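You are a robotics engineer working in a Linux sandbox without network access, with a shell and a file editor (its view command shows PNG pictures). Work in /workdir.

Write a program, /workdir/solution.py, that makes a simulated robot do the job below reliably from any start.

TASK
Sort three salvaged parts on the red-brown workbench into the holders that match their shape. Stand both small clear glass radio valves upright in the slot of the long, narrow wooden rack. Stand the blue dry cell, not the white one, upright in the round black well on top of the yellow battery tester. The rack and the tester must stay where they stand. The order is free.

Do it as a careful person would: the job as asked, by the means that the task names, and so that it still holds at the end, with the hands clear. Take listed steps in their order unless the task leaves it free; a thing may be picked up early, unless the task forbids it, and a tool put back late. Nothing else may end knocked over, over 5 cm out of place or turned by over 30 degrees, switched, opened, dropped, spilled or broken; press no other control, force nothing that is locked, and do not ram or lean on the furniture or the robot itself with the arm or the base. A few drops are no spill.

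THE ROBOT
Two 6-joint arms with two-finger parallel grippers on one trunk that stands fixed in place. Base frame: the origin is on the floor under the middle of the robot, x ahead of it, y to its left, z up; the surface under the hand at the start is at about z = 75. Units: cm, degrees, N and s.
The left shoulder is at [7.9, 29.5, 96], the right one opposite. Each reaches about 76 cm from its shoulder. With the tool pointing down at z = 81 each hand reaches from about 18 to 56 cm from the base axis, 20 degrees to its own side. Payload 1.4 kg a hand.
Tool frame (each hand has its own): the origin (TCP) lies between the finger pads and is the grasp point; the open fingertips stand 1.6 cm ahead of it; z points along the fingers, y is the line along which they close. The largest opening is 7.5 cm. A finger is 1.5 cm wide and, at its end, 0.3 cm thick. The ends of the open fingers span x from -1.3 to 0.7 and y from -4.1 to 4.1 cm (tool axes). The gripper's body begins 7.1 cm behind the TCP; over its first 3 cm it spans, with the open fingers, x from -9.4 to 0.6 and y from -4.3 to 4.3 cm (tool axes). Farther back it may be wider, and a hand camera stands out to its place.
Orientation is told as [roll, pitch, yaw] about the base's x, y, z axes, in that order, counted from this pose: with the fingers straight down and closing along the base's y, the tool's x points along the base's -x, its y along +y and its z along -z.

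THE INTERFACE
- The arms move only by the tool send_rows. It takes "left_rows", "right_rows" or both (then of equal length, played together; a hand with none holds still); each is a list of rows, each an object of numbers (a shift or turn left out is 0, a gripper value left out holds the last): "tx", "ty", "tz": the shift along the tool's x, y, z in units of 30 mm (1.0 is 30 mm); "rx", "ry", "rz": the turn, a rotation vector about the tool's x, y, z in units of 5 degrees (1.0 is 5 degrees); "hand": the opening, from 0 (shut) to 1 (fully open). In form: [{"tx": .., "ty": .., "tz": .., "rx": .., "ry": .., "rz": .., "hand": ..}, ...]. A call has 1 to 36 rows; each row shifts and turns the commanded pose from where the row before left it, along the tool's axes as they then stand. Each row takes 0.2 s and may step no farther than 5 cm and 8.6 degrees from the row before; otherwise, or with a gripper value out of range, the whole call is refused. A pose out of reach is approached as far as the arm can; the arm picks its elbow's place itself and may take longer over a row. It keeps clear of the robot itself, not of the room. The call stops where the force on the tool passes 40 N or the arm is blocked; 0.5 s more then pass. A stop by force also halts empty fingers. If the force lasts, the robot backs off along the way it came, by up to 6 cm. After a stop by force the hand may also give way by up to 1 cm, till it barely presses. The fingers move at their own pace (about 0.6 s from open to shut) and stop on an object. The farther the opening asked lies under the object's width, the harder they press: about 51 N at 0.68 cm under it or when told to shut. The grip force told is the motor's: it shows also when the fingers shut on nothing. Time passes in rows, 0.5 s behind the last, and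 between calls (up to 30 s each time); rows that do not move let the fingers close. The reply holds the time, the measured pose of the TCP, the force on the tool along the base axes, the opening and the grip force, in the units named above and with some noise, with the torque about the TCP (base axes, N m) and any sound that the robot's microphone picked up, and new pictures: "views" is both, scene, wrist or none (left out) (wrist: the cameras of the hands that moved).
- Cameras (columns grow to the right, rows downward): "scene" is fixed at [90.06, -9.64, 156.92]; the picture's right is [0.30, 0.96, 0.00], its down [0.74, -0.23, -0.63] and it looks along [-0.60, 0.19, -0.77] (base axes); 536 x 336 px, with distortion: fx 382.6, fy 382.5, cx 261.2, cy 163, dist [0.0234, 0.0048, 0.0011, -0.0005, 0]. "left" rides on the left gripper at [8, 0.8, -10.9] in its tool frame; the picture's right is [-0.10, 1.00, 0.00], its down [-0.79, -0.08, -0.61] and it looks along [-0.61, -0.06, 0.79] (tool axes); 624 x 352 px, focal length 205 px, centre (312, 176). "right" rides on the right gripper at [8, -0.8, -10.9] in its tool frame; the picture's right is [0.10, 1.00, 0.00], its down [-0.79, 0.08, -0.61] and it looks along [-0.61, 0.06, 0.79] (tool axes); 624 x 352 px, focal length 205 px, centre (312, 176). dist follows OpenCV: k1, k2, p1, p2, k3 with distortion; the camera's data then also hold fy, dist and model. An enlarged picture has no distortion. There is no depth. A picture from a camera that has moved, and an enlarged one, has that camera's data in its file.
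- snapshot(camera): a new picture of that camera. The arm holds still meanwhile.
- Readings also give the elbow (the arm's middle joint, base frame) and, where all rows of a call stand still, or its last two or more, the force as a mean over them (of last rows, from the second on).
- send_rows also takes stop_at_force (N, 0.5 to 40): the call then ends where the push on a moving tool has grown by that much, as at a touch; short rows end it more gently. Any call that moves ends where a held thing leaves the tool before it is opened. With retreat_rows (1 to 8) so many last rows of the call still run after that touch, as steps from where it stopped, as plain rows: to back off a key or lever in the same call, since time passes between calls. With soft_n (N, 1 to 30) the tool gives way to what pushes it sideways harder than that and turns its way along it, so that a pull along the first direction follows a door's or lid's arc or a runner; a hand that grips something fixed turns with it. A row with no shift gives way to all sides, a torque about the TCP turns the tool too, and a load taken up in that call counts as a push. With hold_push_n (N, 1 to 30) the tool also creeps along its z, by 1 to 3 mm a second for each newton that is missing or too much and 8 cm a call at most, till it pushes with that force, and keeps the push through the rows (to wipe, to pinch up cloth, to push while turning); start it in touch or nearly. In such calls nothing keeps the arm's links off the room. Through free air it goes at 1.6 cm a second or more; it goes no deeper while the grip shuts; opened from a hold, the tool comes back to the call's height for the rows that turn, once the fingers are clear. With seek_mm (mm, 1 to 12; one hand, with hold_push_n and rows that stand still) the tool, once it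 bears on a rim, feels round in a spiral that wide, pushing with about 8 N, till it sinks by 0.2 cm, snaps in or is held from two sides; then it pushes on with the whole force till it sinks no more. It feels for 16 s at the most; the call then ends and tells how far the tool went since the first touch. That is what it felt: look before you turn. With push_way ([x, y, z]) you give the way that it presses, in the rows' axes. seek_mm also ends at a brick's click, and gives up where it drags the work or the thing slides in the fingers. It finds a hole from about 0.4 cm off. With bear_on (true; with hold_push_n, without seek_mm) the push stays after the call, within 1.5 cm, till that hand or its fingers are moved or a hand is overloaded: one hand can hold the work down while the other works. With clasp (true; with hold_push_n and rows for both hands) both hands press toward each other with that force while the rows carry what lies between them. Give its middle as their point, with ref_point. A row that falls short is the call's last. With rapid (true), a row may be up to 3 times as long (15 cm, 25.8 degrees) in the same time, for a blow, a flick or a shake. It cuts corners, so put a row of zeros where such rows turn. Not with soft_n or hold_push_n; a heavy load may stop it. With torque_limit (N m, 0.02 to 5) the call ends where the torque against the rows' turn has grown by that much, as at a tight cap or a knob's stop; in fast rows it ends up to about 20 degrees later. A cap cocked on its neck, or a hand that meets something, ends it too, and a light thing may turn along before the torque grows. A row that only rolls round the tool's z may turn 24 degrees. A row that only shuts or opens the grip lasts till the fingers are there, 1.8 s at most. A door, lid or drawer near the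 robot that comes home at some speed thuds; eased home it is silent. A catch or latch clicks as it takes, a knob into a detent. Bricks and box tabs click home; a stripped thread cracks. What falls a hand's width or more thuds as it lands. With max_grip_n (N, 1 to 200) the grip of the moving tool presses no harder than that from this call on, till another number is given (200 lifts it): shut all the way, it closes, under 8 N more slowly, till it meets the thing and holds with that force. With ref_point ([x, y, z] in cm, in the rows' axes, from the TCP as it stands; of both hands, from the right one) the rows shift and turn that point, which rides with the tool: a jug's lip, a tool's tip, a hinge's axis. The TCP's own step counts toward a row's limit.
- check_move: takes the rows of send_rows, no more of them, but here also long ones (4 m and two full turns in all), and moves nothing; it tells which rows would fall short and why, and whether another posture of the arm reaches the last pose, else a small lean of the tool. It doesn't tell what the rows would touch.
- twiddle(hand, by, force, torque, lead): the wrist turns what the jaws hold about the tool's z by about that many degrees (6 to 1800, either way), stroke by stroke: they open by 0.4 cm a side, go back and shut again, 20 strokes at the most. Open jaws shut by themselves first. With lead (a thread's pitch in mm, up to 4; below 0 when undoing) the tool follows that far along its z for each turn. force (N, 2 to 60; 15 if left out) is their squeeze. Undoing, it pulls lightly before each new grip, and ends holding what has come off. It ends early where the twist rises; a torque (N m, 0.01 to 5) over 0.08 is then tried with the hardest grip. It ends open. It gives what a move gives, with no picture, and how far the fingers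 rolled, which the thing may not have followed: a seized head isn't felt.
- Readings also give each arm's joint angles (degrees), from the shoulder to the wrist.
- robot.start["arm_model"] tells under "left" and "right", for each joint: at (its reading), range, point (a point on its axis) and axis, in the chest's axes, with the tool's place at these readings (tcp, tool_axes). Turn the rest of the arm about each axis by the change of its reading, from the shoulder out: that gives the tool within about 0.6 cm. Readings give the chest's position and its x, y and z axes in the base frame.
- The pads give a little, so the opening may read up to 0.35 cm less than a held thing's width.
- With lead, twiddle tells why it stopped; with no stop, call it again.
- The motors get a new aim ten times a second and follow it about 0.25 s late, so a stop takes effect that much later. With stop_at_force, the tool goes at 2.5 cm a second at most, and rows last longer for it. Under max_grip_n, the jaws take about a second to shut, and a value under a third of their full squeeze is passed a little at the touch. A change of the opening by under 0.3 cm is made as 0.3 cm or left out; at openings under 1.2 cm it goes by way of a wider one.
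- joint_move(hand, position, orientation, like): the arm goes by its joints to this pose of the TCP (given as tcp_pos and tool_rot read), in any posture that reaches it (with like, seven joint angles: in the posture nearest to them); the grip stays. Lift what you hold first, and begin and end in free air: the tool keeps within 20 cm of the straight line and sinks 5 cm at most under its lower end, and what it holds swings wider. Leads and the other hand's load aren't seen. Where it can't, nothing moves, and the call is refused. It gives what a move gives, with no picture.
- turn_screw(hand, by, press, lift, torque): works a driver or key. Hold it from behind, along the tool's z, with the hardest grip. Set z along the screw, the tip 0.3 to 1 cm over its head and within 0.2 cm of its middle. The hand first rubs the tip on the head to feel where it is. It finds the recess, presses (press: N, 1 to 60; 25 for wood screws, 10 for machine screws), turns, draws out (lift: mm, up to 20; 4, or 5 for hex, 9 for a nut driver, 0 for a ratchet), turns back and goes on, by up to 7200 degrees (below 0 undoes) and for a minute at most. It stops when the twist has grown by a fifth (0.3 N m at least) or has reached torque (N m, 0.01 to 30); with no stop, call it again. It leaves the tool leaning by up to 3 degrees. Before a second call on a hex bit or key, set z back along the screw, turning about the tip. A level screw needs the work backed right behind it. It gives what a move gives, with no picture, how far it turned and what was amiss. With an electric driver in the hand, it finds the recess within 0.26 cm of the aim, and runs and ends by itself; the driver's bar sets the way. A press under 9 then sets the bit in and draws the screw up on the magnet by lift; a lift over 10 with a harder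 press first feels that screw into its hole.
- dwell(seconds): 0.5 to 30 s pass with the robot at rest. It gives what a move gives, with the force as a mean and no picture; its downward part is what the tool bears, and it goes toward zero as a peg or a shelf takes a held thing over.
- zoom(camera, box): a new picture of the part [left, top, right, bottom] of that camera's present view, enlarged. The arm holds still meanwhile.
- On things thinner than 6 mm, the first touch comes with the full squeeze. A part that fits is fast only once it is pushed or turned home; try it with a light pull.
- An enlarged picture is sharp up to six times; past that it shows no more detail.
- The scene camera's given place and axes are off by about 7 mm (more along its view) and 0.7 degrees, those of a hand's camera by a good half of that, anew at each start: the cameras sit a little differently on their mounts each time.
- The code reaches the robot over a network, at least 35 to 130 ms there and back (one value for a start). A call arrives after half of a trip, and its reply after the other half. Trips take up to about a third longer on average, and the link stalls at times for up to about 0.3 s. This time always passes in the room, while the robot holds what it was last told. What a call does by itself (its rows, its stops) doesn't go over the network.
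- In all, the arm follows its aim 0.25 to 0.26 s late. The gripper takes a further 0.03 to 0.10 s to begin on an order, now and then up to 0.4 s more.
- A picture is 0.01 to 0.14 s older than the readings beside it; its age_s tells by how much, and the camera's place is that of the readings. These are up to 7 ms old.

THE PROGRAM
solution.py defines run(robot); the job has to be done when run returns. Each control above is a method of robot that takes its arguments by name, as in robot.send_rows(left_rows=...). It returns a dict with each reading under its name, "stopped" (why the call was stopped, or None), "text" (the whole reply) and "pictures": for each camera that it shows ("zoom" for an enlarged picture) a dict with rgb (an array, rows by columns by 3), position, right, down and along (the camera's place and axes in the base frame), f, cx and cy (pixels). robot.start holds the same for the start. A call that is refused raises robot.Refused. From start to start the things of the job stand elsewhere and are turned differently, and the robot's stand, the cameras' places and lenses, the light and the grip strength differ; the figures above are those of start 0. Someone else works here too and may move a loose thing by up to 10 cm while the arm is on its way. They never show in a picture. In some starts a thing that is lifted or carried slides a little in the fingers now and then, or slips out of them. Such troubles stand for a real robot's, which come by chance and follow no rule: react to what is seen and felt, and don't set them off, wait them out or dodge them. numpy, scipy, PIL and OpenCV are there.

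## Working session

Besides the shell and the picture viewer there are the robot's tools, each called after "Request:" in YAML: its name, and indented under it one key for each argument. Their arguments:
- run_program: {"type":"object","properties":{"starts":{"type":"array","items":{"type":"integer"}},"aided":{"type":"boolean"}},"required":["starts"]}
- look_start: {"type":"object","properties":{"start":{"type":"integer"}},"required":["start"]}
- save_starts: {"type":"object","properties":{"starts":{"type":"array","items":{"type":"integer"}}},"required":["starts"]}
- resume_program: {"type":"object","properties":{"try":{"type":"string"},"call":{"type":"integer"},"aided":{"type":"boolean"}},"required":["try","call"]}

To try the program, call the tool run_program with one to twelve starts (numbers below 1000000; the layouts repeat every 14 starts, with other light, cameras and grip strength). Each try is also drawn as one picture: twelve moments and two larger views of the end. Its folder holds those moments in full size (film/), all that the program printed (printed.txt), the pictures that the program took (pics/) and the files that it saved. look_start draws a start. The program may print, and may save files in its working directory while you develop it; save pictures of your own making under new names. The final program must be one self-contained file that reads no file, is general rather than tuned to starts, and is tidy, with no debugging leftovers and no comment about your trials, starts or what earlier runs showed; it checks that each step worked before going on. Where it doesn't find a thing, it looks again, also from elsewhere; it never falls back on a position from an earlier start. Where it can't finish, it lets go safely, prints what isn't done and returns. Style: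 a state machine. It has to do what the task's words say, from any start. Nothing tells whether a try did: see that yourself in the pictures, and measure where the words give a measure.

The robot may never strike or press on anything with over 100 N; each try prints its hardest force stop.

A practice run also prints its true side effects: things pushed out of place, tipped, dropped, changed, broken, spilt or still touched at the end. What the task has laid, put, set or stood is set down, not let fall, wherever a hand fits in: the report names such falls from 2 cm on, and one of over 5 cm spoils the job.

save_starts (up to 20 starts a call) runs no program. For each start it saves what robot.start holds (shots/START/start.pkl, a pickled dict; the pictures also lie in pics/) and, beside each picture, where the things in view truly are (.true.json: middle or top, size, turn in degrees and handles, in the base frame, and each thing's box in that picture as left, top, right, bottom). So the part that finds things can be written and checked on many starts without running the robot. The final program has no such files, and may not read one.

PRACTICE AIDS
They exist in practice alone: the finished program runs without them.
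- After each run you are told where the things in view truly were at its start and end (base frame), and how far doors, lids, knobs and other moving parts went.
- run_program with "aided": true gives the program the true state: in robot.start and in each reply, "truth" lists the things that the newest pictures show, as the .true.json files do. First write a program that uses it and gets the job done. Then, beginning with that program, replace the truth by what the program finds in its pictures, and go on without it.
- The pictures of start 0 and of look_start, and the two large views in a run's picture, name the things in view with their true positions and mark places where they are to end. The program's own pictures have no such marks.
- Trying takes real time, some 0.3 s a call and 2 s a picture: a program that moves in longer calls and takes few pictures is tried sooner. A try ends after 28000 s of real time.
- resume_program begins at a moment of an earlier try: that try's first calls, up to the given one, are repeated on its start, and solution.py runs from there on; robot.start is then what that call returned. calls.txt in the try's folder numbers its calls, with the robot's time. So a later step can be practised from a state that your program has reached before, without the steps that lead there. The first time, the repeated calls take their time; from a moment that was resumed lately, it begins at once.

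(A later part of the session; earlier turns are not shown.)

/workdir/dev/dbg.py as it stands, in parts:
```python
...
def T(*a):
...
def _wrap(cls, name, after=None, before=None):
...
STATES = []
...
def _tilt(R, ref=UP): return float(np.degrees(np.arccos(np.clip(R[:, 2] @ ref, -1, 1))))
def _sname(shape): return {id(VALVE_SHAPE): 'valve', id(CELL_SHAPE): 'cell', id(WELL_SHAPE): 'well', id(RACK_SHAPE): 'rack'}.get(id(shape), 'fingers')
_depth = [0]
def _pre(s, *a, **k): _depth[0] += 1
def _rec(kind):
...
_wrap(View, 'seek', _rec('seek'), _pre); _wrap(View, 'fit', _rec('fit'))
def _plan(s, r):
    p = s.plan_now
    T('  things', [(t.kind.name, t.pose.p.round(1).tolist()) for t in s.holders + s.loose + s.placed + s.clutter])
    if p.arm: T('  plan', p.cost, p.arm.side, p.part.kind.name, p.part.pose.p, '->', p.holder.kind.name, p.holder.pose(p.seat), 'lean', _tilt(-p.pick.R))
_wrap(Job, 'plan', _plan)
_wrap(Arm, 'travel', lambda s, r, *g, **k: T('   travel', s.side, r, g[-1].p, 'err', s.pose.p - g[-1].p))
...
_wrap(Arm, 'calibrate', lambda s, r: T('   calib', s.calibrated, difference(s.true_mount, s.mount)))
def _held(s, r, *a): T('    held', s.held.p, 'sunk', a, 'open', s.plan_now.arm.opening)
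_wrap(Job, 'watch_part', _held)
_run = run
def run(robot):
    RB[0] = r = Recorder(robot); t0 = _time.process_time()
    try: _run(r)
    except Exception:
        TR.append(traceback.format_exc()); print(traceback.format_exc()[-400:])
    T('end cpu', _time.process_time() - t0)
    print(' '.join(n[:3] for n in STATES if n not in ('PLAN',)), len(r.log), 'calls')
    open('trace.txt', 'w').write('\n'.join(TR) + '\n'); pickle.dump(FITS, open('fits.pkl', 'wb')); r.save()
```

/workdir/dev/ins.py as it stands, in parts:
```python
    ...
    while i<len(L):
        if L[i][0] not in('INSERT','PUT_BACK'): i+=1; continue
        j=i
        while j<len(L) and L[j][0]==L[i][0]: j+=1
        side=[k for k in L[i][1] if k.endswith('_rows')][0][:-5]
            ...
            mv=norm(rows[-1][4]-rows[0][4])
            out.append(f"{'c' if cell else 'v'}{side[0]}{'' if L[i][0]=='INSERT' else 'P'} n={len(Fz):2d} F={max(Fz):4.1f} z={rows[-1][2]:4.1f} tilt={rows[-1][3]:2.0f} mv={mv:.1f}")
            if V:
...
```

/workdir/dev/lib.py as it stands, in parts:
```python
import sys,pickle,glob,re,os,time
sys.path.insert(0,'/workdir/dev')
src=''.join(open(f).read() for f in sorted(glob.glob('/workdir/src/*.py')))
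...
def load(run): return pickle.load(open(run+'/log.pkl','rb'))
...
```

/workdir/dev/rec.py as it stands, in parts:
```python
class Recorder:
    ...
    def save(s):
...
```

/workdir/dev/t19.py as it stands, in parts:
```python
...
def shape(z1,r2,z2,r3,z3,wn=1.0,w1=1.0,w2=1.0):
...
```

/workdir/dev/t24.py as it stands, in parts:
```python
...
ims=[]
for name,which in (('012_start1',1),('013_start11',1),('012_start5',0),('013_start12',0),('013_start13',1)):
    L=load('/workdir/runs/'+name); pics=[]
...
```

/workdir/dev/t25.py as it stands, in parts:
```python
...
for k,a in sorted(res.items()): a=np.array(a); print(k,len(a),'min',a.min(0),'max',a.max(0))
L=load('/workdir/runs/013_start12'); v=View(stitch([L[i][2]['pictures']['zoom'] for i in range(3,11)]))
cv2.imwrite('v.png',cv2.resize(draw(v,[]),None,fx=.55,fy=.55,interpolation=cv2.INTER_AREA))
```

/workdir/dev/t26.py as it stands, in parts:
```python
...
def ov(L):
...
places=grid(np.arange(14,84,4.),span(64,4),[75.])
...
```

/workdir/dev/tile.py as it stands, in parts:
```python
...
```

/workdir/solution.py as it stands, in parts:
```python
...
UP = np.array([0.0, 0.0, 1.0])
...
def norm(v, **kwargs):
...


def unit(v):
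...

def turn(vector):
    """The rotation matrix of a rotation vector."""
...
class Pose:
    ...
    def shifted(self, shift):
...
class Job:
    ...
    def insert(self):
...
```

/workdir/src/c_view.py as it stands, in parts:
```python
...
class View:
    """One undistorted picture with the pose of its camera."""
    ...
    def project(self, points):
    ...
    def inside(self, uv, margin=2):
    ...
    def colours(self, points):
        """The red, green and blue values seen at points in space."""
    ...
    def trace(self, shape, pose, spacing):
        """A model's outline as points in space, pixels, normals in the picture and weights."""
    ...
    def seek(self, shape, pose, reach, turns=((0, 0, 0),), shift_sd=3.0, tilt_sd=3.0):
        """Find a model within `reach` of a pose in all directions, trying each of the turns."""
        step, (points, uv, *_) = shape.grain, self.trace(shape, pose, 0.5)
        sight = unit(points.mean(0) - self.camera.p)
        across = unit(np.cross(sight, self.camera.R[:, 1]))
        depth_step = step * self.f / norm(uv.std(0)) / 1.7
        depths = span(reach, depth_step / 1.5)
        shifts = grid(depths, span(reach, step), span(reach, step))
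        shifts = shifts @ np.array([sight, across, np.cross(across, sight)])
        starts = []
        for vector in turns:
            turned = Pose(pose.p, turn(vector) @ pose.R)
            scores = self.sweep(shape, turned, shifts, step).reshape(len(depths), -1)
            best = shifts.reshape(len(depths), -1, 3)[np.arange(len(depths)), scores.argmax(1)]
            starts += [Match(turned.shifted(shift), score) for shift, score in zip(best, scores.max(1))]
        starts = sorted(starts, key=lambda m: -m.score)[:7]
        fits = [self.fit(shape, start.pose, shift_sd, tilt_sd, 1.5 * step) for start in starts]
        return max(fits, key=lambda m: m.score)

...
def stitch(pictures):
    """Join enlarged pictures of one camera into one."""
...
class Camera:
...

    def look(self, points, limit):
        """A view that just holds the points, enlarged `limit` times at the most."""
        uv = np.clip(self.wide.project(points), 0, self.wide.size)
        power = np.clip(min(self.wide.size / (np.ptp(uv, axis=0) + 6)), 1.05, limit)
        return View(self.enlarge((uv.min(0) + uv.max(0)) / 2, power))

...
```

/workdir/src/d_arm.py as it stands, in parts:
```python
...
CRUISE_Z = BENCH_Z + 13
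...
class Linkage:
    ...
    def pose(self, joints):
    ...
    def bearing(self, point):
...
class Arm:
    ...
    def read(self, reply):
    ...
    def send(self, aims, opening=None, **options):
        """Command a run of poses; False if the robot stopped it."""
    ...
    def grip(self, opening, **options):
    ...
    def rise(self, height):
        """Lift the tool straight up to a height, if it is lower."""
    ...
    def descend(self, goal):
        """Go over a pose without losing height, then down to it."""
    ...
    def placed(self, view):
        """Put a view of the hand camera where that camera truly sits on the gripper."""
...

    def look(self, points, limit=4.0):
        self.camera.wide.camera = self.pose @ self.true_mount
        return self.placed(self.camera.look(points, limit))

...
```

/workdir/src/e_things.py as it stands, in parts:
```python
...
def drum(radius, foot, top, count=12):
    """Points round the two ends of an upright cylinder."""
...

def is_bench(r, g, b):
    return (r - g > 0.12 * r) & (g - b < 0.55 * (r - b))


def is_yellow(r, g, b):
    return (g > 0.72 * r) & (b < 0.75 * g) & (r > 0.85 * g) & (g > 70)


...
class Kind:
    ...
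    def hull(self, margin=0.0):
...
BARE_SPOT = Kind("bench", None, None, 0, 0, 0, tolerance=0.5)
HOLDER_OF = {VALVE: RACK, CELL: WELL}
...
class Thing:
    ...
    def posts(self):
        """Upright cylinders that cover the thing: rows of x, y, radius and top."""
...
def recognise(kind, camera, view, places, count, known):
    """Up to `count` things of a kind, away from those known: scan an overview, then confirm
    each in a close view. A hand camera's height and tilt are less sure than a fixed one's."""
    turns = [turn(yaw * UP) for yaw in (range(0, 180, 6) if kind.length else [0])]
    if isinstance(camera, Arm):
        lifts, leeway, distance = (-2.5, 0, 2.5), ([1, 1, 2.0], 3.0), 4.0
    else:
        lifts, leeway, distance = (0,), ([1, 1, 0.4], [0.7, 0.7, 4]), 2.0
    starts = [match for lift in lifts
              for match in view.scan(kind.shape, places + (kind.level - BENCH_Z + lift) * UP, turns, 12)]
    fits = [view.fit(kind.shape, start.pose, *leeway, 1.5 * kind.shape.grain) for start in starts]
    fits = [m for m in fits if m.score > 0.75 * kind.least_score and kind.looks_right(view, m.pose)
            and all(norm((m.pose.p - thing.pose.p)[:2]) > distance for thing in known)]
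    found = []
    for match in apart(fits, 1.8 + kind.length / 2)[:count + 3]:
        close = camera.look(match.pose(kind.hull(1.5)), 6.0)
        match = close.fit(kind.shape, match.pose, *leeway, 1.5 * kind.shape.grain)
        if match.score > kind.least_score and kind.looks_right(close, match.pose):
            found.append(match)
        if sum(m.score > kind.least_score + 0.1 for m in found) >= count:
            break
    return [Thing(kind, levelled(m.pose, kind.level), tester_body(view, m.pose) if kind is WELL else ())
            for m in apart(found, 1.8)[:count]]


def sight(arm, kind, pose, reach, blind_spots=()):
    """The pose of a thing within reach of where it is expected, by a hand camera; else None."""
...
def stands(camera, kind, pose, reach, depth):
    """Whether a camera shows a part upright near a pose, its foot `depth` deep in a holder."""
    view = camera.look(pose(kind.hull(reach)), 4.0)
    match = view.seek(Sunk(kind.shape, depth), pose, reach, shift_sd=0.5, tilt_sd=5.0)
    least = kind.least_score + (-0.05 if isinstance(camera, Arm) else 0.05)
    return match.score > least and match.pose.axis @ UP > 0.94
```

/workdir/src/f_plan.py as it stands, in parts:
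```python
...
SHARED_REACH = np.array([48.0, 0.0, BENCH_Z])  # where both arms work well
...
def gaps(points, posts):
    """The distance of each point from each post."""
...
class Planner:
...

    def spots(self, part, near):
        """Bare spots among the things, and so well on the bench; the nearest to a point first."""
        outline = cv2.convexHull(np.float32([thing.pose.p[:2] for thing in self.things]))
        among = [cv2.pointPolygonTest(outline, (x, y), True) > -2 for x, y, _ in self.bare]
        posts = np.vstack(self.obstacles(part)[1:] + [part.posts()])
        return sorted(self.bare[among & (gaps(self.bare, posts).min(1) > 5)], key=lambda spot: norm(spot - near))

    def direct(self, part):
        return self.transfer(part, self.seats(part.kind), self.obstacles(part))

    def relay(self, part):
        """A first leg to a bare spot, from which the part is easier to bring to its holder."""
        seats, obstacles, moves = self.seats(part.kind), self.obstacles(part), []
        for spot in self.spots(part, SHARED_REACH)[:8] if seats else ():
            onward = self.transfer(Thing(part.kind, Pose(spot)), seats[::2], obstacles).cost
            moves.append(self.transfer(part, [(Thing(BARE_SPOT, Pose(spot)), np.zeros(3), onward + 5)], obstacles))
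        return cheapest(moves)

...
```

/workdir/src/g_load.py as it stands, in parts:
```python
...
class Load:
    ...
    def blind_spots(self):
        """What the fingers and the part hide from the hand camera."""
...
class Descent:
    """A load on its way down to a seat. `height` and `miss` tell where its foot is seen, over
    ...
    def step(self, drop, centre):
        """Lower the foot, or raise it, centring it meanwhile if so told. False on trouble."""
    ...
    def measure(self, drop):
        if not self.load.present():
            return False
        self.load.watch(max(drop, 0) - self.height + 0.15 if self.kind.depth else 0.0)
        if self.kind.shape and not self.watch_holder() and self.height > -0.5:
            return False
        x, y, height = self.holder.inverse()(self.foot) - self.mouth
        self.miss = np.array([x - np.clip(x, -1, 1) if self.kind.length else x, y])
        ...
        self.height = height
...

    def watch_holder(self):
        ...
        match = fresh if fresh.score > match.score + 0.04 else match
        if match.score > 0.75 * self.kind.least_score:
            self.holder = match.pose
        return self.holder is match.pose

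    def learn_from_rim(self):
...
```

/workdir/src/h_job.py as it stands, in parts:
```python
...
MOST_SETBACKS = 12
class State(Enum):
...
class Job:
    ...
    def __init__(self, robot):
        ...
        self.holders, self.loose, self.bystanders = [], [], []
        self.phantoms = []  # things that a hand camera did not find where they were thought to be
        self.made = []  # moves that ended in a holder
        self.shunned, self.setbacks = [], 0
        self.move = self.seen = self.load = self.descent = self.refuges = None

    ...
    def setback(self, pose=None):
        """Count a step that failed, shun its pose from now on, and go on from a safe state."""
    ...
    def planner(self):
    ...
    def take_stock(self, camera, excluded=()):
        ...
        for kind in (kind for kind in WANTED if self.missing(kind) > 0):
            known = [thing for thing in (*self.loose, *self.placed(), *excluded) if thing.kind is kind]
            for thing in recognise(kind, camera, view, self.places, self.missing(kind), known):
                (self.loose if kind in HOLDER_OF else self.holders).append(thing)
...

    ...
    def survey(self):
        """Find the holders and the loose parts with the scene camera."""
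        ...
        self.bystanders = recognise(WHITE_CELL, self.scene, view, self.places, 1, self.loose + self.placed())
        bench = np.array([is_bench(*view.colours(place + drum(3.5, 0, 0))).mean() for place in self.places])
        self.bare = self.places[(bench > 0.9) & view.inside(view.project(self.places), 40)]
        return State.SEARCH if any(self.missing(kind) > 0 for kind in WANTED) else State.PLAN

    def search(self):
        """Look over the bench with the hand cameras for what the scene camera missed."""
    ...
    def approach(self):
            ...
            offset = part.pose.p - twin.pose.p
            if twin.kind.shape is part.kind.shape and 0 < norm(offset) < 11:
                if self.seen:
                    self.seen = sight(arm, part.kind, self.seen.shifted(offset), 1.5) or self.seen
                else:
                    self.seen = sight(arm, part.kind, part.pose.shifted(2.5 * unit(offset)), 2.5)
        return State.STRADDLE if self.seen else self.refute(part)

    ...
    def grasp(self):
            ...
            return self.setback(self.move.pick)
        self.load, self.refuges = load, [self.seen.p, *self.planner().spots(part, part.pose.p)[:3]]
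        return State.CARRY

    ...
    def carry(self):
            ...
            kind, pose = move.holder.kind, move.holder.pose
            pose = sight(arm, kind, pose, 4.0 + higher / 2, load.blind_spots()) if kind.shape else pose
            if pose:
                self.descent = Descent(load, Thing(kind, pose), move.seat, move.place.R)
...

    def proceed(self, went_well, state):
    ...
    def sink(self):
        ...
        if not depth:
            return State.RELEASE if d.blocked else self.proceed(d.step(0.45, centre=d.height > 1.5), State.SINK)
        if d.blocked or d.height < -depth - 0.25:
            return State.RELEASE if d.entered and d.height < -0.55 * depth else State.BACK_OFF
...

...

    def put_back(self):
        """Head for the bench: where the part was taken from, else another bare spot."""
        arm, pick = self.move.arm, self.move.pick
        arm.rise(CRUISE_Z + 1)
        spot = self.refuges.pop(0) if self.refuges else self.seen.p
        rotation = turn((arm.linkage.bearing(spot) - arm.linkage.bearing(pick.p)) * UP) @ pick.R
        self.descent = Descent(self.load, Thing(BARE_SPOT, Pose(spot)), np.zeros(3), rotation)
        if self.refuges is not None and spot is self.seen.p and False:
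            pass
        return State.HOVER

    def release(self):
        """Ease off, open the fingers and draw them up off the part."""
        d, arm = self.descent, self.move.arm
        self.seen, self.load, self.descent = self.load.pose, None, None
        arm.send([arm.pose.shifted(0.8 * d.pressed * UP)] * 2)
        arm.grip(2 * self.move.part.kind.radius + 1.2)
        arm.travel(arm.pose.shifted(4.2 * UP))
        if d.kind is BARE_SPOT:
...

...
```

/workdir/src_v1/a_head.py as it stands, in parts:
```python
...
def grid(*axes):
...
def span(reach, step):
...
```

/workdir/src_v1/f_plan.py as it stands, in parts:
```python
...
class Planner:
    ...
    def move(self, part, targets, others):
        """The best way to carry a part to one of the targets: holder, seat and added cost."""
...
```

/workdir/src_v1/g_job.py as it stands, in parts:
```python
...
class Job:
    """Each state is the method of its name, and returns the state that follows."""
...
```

```bash
cd /workdir; cat > dev/ed.py <<'E'
def sub(f,a,b,n=1):
    s=open('/workdir/src/'+f).read(); assert s.count(a)>=1,(f,a); assert n!=1 or s.count(a)==1,(f,a,s.count(a)); open('/workdir/src/'+f,'w').write(s.replace(a,b))
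def cut(f,a,b,new):
    s=open('/workdir/src/'+f).read(); i=s.index(a); j=s.index(b,i) if b else len(s); open('/workdir/src/'+f,'w').write(s[:i]+new+s[j:])
E
python3 - <<'E'
import sys; sys.path.insert(0,'/workdir/dev')
from ed import *
J='h_job.py'
cut(J,'    def put_back','    def release','''    def put_back(self):
        """Head for the bench: where the part was taken from, else another bare spot.
        When none of them will do, retrace the grasp."""
        arm, pick, refuge = self.move.arm, self.move.pick, next(self.refuges, None)
        spot = self.seen.p if refuge is None else refuge
        rotation = turn((arm.linkage.bearing(spot) - arm.linkage.bearing(self.seen.p)) * UP) @ pick.R
        self.descent = Descent(self.load, Thing(BARE_SPOT, Pose(spot)), np.zeros(3), rotation)
        arm.rise(CRUISE_Z + 1)
        if refuge is None:
            arm.descend(Pose(spot + self.load.kind.grip_height * UP, rotation))
        return State.RELEASE if refuge is None else State.HOVER

''')
sub(J,'''        self.load, self.refuges = load, [self.seen.p, *self.planner().spots(part, part.pose.p)[:3]]
''','''        self.load, self.refuges = load, iter([self.seen.p, *self.planner().spots(part.pose.p)[:2]])
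''')
sub(J,'''        self.seen, self.load, self.descent = self.load.pose, None, None
        arm.send([arm.pose.shifted(0.8 * d.pressed * UP)] * 2)
        arm.grip(2 * self.move.part.kind.radius + 1.2)
''','''        self.seen = self.load.pose
        arm.send([arm.pose.shifted(0.8 * d.pressed * UP)] * 2)
        arm.grip(2 * self.load.kind.radius + 1.2)
        self.load = self.descent = None
''')
sub(J,'''        self.phantoms = []
        self.setbacks += MOST_SETBACKS // 2
        return self.setback()
''','''        self.phantoms, self.dead_ends = [], self.dead_ends + 1
        return State.SURVEY if self.dead_ends < 2 else State.FINISH
''')
sub(J,'self.shunned, self.setbacks = [], 0','self.shunned, self.setbacks, self.dead_ends = [], 0, 0')
cut(J,'            if twin.kind.shape is part.kind.shape','        return State.STRADDLE','''            if twin.kind.shape is part.kind.shape and 0 < norm(offset) < 11:
                suspect = self.seen or sight(arm, twin.kind, twin.pose, 4.0)
                if suspect and norm(suspect.p - twin.pose.p) < 5:
                    self.seen = sight(arm, part.kind, suspect.shifted(offset), 1.5) or self.seen
''')
sub(J,'''            known = [thing for thing in (*self.loose, *self.placed(), *excluded) if thing.kind is kind]
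''','''            known = [thing for thing in excluded if thing.kind is kind]
            known += self.loose + self.placed() if kind in HOLDER_OF else []
''')
sub(J,'''            return State.RELEASE if d.blocked else self.proceed(d.step(0.45, centre=d.height > 1.5), State.SINK)
''','''            if d.blocked:
                return State.RELEASE
            return self.proceed(d.height > -2.5 and d.step(0.45, centre=d.height > 1.5), State.SINK)
''')
cut('f_plan.py','    def spots','    def direct','''    def spots(self, near):
        """Bare spots among the things, and so well on the bench; the nearest to a point first."""
        outline = cv2.convexHull(np.float32([thing.pose.p[:2] for thing in self.things]))
        room = gaps(self.bare, np.vstack([thing.posts() for thing in self.things])).min(1)
        spots = [spot for spot in self.bare[room > 5] if cv2.pointPolygonTest(outline, tuple(spot[:2]), True) > -2]
        return sorted(spots, key=lambda spot: norm(spot - near))

''')
sub('f_plan.py','self.spots(part, SHARED_REACH)','self.spots(SHARED_REACH)')
sub('g_load.py','''        if match.score > 0.75 * self.kind.least_score:
            self.holder = match.pose
        return self.holder is match.pose
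''','''        if match.score < 0.75 * self.kind.least_score:
            return False
        self.holder = match.pose
        return True
''')
sub('c_view.py','''        sight = unit(points.mean(0) - self.camera.p)
        across = unit(np.cross(sight, self.camera.R[:, 1]))''','''        ray = unit(points.mean(0) - self.camera.p)
        across = unit(np.cross(ray, self.camera.R[:, 1]))''')
sub('c_view.py','np.array([sight, across, np.cross(across, sight)])','np.array([ray, across, np.cross(across, ray)])')
sub('c_view.py','def look(self, points, limit):','def look(self, points, limit=6.0):')
sub('e_things.py','camera.look(match.pose(kind.hull(1.5)), 6.0)','camera.look(match.pose(kind.hull(1.5)))')
sub('e_things.py','camera.look(pose(kind.hull(reach)), 4.0)','camera.look(pose(kind.hull(reach)))')
sub('d_arm.py','''    def look(self, points, limit=4.0):
        self.camera.wide.camera = self.pose @ self.true_mount
        return self.placed(self.camera.look(points, limit))''','''    def look(self, points):
        self.camera.wide.camera = self.pose @ self.true_mount
        return self.placed(self.camera.look(points, 4.0))''')
s=open('/workdir/dev/dbg.py').read()
s=s.replace("def _sname(shape): return","def _sname(shape):\n    if isinstance(shape, Sunk): return _sname(shape.shape)\n    return")
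a=s.index('def _plan'); b=s.index("_wrap(Job, 'plan'")
s=s[:a]+'''def _plan(s, r):
    p = s.move
    T('  things', [(t.kind.name, t.pose.p.round(1).tolist()) for t in s.holders + s.loose + s.placed() + s.bystanders])
    if p.arm: T('  plan', p.cost, p.arm.side, p.part.kind.name, p.part.pose.p, '->', p.holder.kind.name, p.holder.pose(p.seat), 'lean', _tilt(-p.pick.R))
'''+s[b:]
a=s.index('def _held'); b=s.index('_run = run')
s=s[:a]+'''def _held(s, r, *a): T('    held', s.held.p, 'dtilt', _tilt(s.held.R, s.taken.axis), 'sunk', a[0] if a else '', 'open', s.arm.opening)
_wrap(Load, 'watch', _held)
_wrap(Descent, 'measure', lambda s, r, drop: T('    measure', r, 'h', s.height, 'miss', s.miss, 'pressed', s.pressed, 'bias', s.bias))
'''+s[b:]
s=s.replace("print(' '.join(n[:3] for n in STATES if n not in ('PLAN',)), len(r.log), 'calls')",
"S = ''.join({'SURVEY': ' S', 'SEARCH': 'H', 'APPROACH': 'A', 'GRASP': 'G', 'HOVER': 'h', 'BACK_OFF': 'b', 'PUT_BACK': 'P', 'RELEASE': 'R', 'CHECK': 'C', 'FINISH': 'F'}.get(n, '') for n in STATES); print(S, len(r.log))")
open('/workdir/dev/dbg.py','w').write(s)
E
dev/build.sh; awk 'length>120{print FILENAME": "FNR": "length}' src/*.py; python3 -m pyflakes solution.py 2>&1 | head
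```

```text
1366 solution.py
python3.13: No module named pyflakes
```

```bash
cd /workdir; cat dev/t26.py | head -20; cat > dev/t31.py <<'E'
# offline: survey + plan costs from logged first surveys
from lib import *
class Fake:
    def __init__(s,L): s.start=L[0][2]; s.L=L
class Cam:
    def __init__(s,view): s.v=view
    def look(s,p,limit=6): return s.v
runs=[r for p in ('011','012','013') for r in glob.glob(f'/workdir/runs/{p}_*')]
for run in sorted(runs,key=lambda s:int(s.split('start')[1])):
    L=load(run); zs=[]
    for tag,k,r in L[1:]:
        if 'box' in k and k['box'][2]-k['box'][0]>180: zs.append(r['pictures']['zoom'])
        elif zs: break
    view=View(stitch(zs)); job=Job(Fake(L))
    tr=open(run+'/trace.txt').read(); th=eval(re.search(r'things (\[.*\])',tr).group(1))
    job.scene=Cam(view); job.scene.overview=lambda p:view; job.park=lambda but=None:None
    t=time.time(); job.survey(); t1=time.time()-t
    out=[]; t=time.time()
    P=job.planner()
    for part in job.loose:
        m=P.direct(part); bodies=[h.body for h in job.holders]
        for h in job.holders: h.body=()
        m0=P.direct(part)
        for h,b in zip(job.holders,bodies): h.body=b
        f=lambda m:f'{m.cost:.1f}'+(f'{m.arm.side[0]}{np.degrees(np.arccos(-m.pick.R[2,2])):.0f}' if m.arm and m.cost<1e9 else '')
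        o=f'{part.kind.name[0]} {f(m)}({f(m0)})'
        if m.cost>14: r=P.relay(part); o+=f' relay {f(r)} {r.holder.pose.p[:2] if r.arm else ""}'
        out.append(o)
    print(os.path.basename(run)[4:].ljust(8),len(job.holders),len(job.bystanders),'body',max([len(h.body) for h in job.holders],default=0),'spots',len(P.spots(SHARED_REACH)),' | '.join(out),f'{t1:.0f}s {time.time()-t:.0f}s')
E
python3 dev/t31.py
```

```text
from lib import *
def ov(L):
    i=next(i for i in range(1,9) if 'zoom' in L[i][2].get('pictures',{})); f=L[i][2]['pictures']['zoom']['f']; pics=[]
    while len(pics)<9 and abs(L[i][2]['pictures']['zoom']['f']/f-1)<.015: pics.append(L[i][2]['pictures']['zoom']); i+=1
    return View(stitch(pics))
places=grid(np.arange(14,84,4.),span(64,4),[75.])
if __name__=='__main__':
  for run in sorted(glob.glob('/workdir/runs/01[123]_*'),key=lambda s:int(s.split('start')[1])):
    L=load(run); v=ov(L); t=things(L,'valve rack','top')[0]
    st=v.scan(RACK_SHAPE,places,[turn(y*UP) for y in range(0,180,6)],12)
    fs=[v.fit(RACK_SHAPE,s.pose,[1,1,.4],[.7,.7,4],.375) for s in st]
    tr=[(k,round(float(s.score),2),round(f.score,2),bool(looks_like_rack(v,f.pose))) for k,(s,f) in enumerate(zip(st,fs)) if norm((f.pose.p-t['top'])[:2])<3.5]
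    fa=[(round(float(s.score),2),round(f.score,2),bool(looks_like_rack(v,f.pose))) for k,(s,f) in enumerate(zip(st,fs)) if norm((f.pose.p-t['top'])[:2])>10]
    print(run[-7:],tr[:2],'false',sorted(fa,key=lambda x:-x[1])[:2])
    if run.endswith('t12'):
        to=v.toned(RACK_SHAPE,1.0); g=np.clip((to+15)*7,0,255).astype(np.uint8); c=v.project(np.array(t['top']))
        m=v.seek(RACK_SHAPE,Pose(np.array(t['top'])-.5*UP,turn(t['yaw']*UP)),2.5); print(m.score)
        save([cv2.cvtColor(cv2.getRectSubPix(g,(500,250),tuple(map(float,c))),cv2.COLOR_GRAY2BGR),draw(v,[(RACK_SHAPE,m.pose)],1,'',(np.array(t['top']),500,250))],2)
start0   2 1 body 25 spots 21 v 5.8l40(5.8l40) | v 5.9l40(5.9l40) | b 6.5r30(6.5r30) 9s 1s
start1   2 0 body 26 spots 8 v 6.1l44(6.1l44) | v 6.1l44(6.1l44) | b 6.4r30(6.4r30) 8s 1s
start2   2 1 body 23 spots 6 v 6.2l40(6.2l40) | v 5.8r35(5.8r35) | b 6.4r30(6.4r30) 7s 1s
start3   2 1 body 28 spots 4 v 6.0l44(6.0l44) | v 6.1l44(6.1l44) | b 6.4r30(6.4r30) 8s 1s
start4   2 0 body 26 spots 12 v 6.0l44(6.0l44) | v 11.1l52(11.1l52) | b 6.4r30(6.4r30) 9s 1s
start5   2 1 body 31 spots 16 v 6.3l48(6.3l48) | v 6.3l48(6.3l48) | b 6.5r40(6.5r40) 8s 1s
start6   1 1 body 31 spots 0 v inf(inf) relay inf  | v inf(inf) relay inf  | b 10.7r25(6.4r30) 8s 0s
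start7   2 1 body 24 spots 6 v 5.8l40(5.8l40) | v 5.8l40(5.8l40) | b 6.4r30(6.4r30) 8s 1s
start8   2 1 body 25 spots 1 v 6.2r48(6.2r48) | v 6.7l48(6.7l48) | b 8.1r40(8.1r40) 8s 1s
start9   2 0 body 31 spots 28 v 5.7l30(5.7l30) | v 5.7l30(5.7l30) | b inf(inf) relay 15.6r44 [50. -4.] 9s 2s
start10  2 1 body 27 spots 17 v 6.0r44(6.0r44) | v 7.7l52(7.7l52) | b 6.4r30(6.4r30) 8s 1s
start11  2 0 body 26 spots 1 v 9.8l52(9.8l52) | v 6.4l44(6.4l44) | b 7.0r48(7.0r48) 7s 1s
start12  1 1 body 25 spots 35 v inf(inf) relay inf  | v inf(inf) relay inf  | b 6.4r30(6.4r30) 9s 0s
start13  2 0 body 32 spots 0 v 8.4l52(8.4l52) | v 5.7r30(5.7r30) | b 9.0r20(9.0r20) 9s 1s
```

```bash
cd /workdir; cat > dev/t32.py <<'E'
from t26 import *
ims=[]
for run in ('012_start6','013_start8','013_start11','013_start13','013_start12','012_start3'):
    L=load('/workdir/runs/'+run); v=ov(L)
    im=v.rgb[:,:,::-1].astype(np.uint8).copy()
    P=places[v.inside(v.project(places),40)]
    for p in P:
        fr=is_bench(*v.colours(p+drum(3.5,0,0))).mean()
        c=np.log(v.colours(p+grid(span(3.5,.35),span(3.5,.35),[0])).reshape(3,21,21)+20)
        c=cv2.GaussianBlur(c.transpose(1,2,0).copy(),(0,0),0.8)
        e=max(abs(c[2:]-c[:-2]).max(),abs(c[:,2:]-c[:,:-2]).max())
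        u=tuple(int(a) for a in v.project(p))
        if fr>.9: cv2.circle(im,u,9,(0,255,0),2)
        if e<.3: cv2.circle(im,u,4,(255,255,0),-1)
    ims.append(cv2.resize(im[im.shape[0]//3:],(660,280),interpolation=cv2.INTER_AREA))
save(ims,2)
E
cd dev && python3 t32.py && echo ok
```

```text
ok
```

View /workdir/dev/v.png

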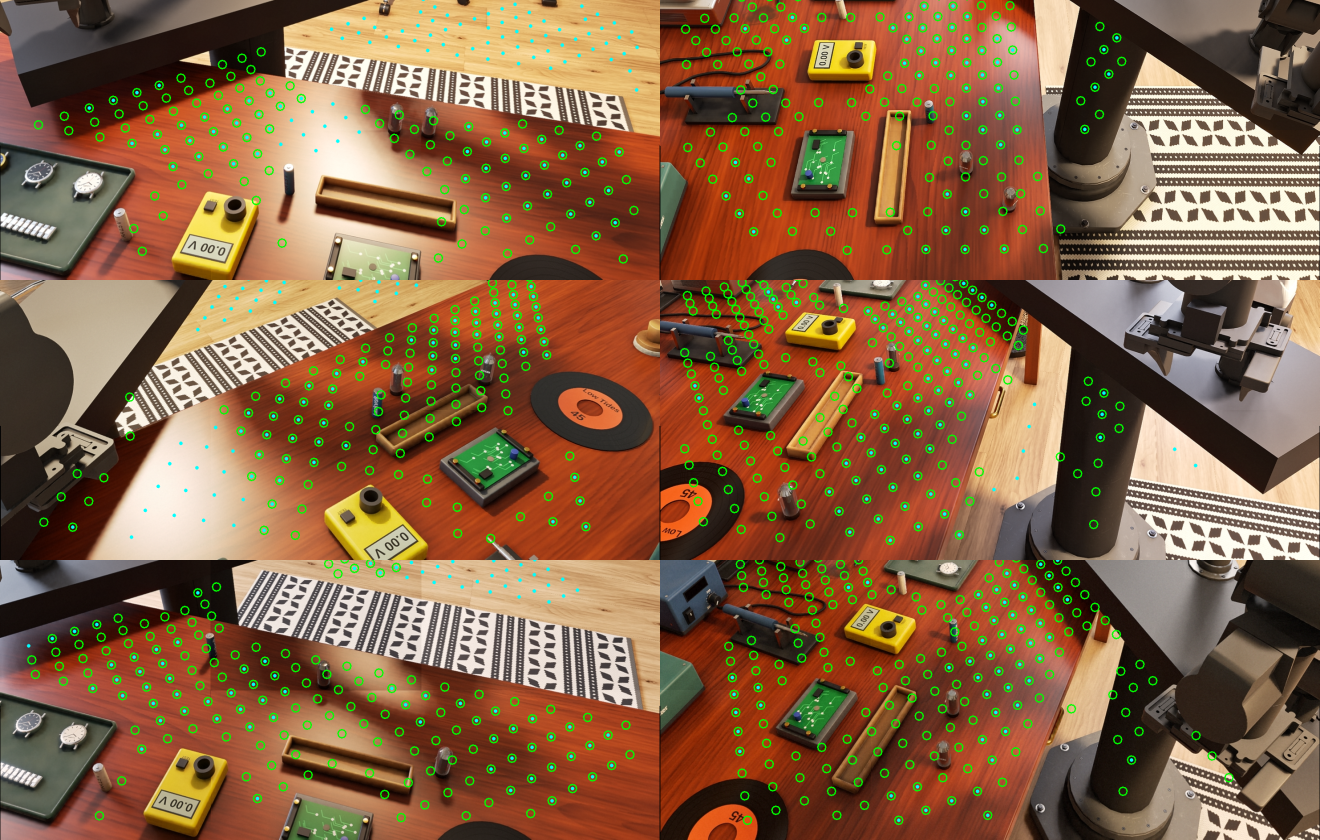

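```bash
cd /workdir; python3 - <<'E'
import sys; sys.path.insert(0,'/workdir/dev')
from ed import *
cut('e_things.py','def is_bench','def is_yellow','''def is_bare(view, place):
    """Whether no edge shows around a place."""
    patch = view.colours(place + grid(span(3.5, 0.35), span(3.5, 0.35), [0]))
    patch = cv2.GaussianBlur(np.log(patch.T.reshape(21, 21, 3) + 20), (0, 0), 0.8)
    return max(abs(patch[2:] - patch[:-2]).max(), abs(patch[:, 2:] - patch[:, :-2]).max()) < 0.35


''')
cut('h_job.py','        bench = np.array([is_bench','        return State.SEARCH','''        shown = self.places[view.inside(view.project(self.places), 40)]
        self.bare = shown[[is_bare(view, place) for place in shown]]
''')
sub('f_plan.py','True) > -2]','True) > -4]')
sub('h_job.py','''            pose = sight(arm, kind, pose, 4.0 + higher / 2, load.blind_spots()) if kind.shape else pose
''','''            if kind is BARE_SPOT:
                pose = pose.shifted(self.seen.p - move.part.pose.p)
            else:
                pose = sight(arm, kind, pose, 4.0 + higher / 2, load.blind_spots())
''')
sub('g_load.py','if self.kind.shape and not','if self.kind is not BARE_SPOT and not')
E
dev/build.sh; python3 dev/t31.py | cut -c1-150; sed -i "s/('INSERT','PUT_BACK')/('HOVER',)/; s/L\[j\]\[0\]==L\[i\]\[0\]/L[j][0] in ('HOVER','ALIGN','SINK','BACK_OFF')/; s/{'' if L\[i\]\[0\]=='INSERT' else 'P'}//" dev/ins.py; grep -n "HOVER" dev/ins.py
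```

```text
1372 solution.py
start0   2 1 body 25 spots 26 v 5.8l40(5.8l40) | v 5.9l40(5.9l40) | b 6.5r30(6.5r30) 11s 1s
start1   2 0 body 26 spots 7 v 6.1l44(6.1l44) | v 6.1l44(6.1l44) | b 6.4r30(6.4r30) 9s 1s
start2   2 1 body 23 spots 7 v 6.2l40(6.2l40) | v 5.8r35(5.8r35) | b 6.4r30(6.4r30) 10s 2s
start3   2 1 body 28 spots 1 v 6.0l44(6.0l44) | v 6.1l44(6.1l44) | b 6.4r30(6.4r30) 11s 1s
start4   2 0 body 26 spots 18 v 6.0l44(6.0l44) | v 11.1l52(11.1l52) | b 6.4r30(6.4r30) 12s 1s
start5   2 1 body 31 spots 12 v 6.3l48(6.3l48) | v 6.3l48(6.3l48) | b 6.5r40(6.5r40) 10s 1s
start6   1 1 body 31 spots 2 v inf(inf) relay inf  | v inf(inf) relay inf  | b 10.7r25(6.4r30) 9s 0s
start7   2 1 body 24 spots 9 v 5.8l40(5.8l40) | v 5.8l40(5.8l40) | b 6.4r30(6.4r30) 9s 1s
start8   2 1 body 25 spots 2 v 6.2r48(6.2r48) | v 6.7l48(6.7l48) | b 8.1r40(8.1r40) 10s 1s
start9   2 0 body 31 spots 27 v 5.7l30(5.7l30) | v 5.7l30(5.7l30) | b inf(inf) relay 15.6r44 [50. -4.] 10s 3s
start10  2 1 body 27 spots 18 v 6.0r44(6.0r44) | v 7.7l52(7.7l52) | b 6.4r30(6.4r30) 10s 1s
start11  2 0 body 26 spots 0 v 9.8l52(9.8l52) | v 6.4l44(6.4l44) | b 7.0r48(7.0r48) 9s 1s
start12  1 1 body 25 spots 22 v inf(inf) relay inf  | v inf(inf) relay inf  | b 6.4r30(6.4r30) 11s 0s
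start13  2 0 body 32 spots 0 v 8.4l52(8.4l52) | v 5.7r30(5.7r30) | b 9.0r20(9.0r20) 10s 1s
14:        if L[i][0] not in('HOVER',): i+=1; continue
16:        while j<len(L) and L[j][0] in ('HOVER','ALIGN','SINK','BACK_OFF'): j+=1
```

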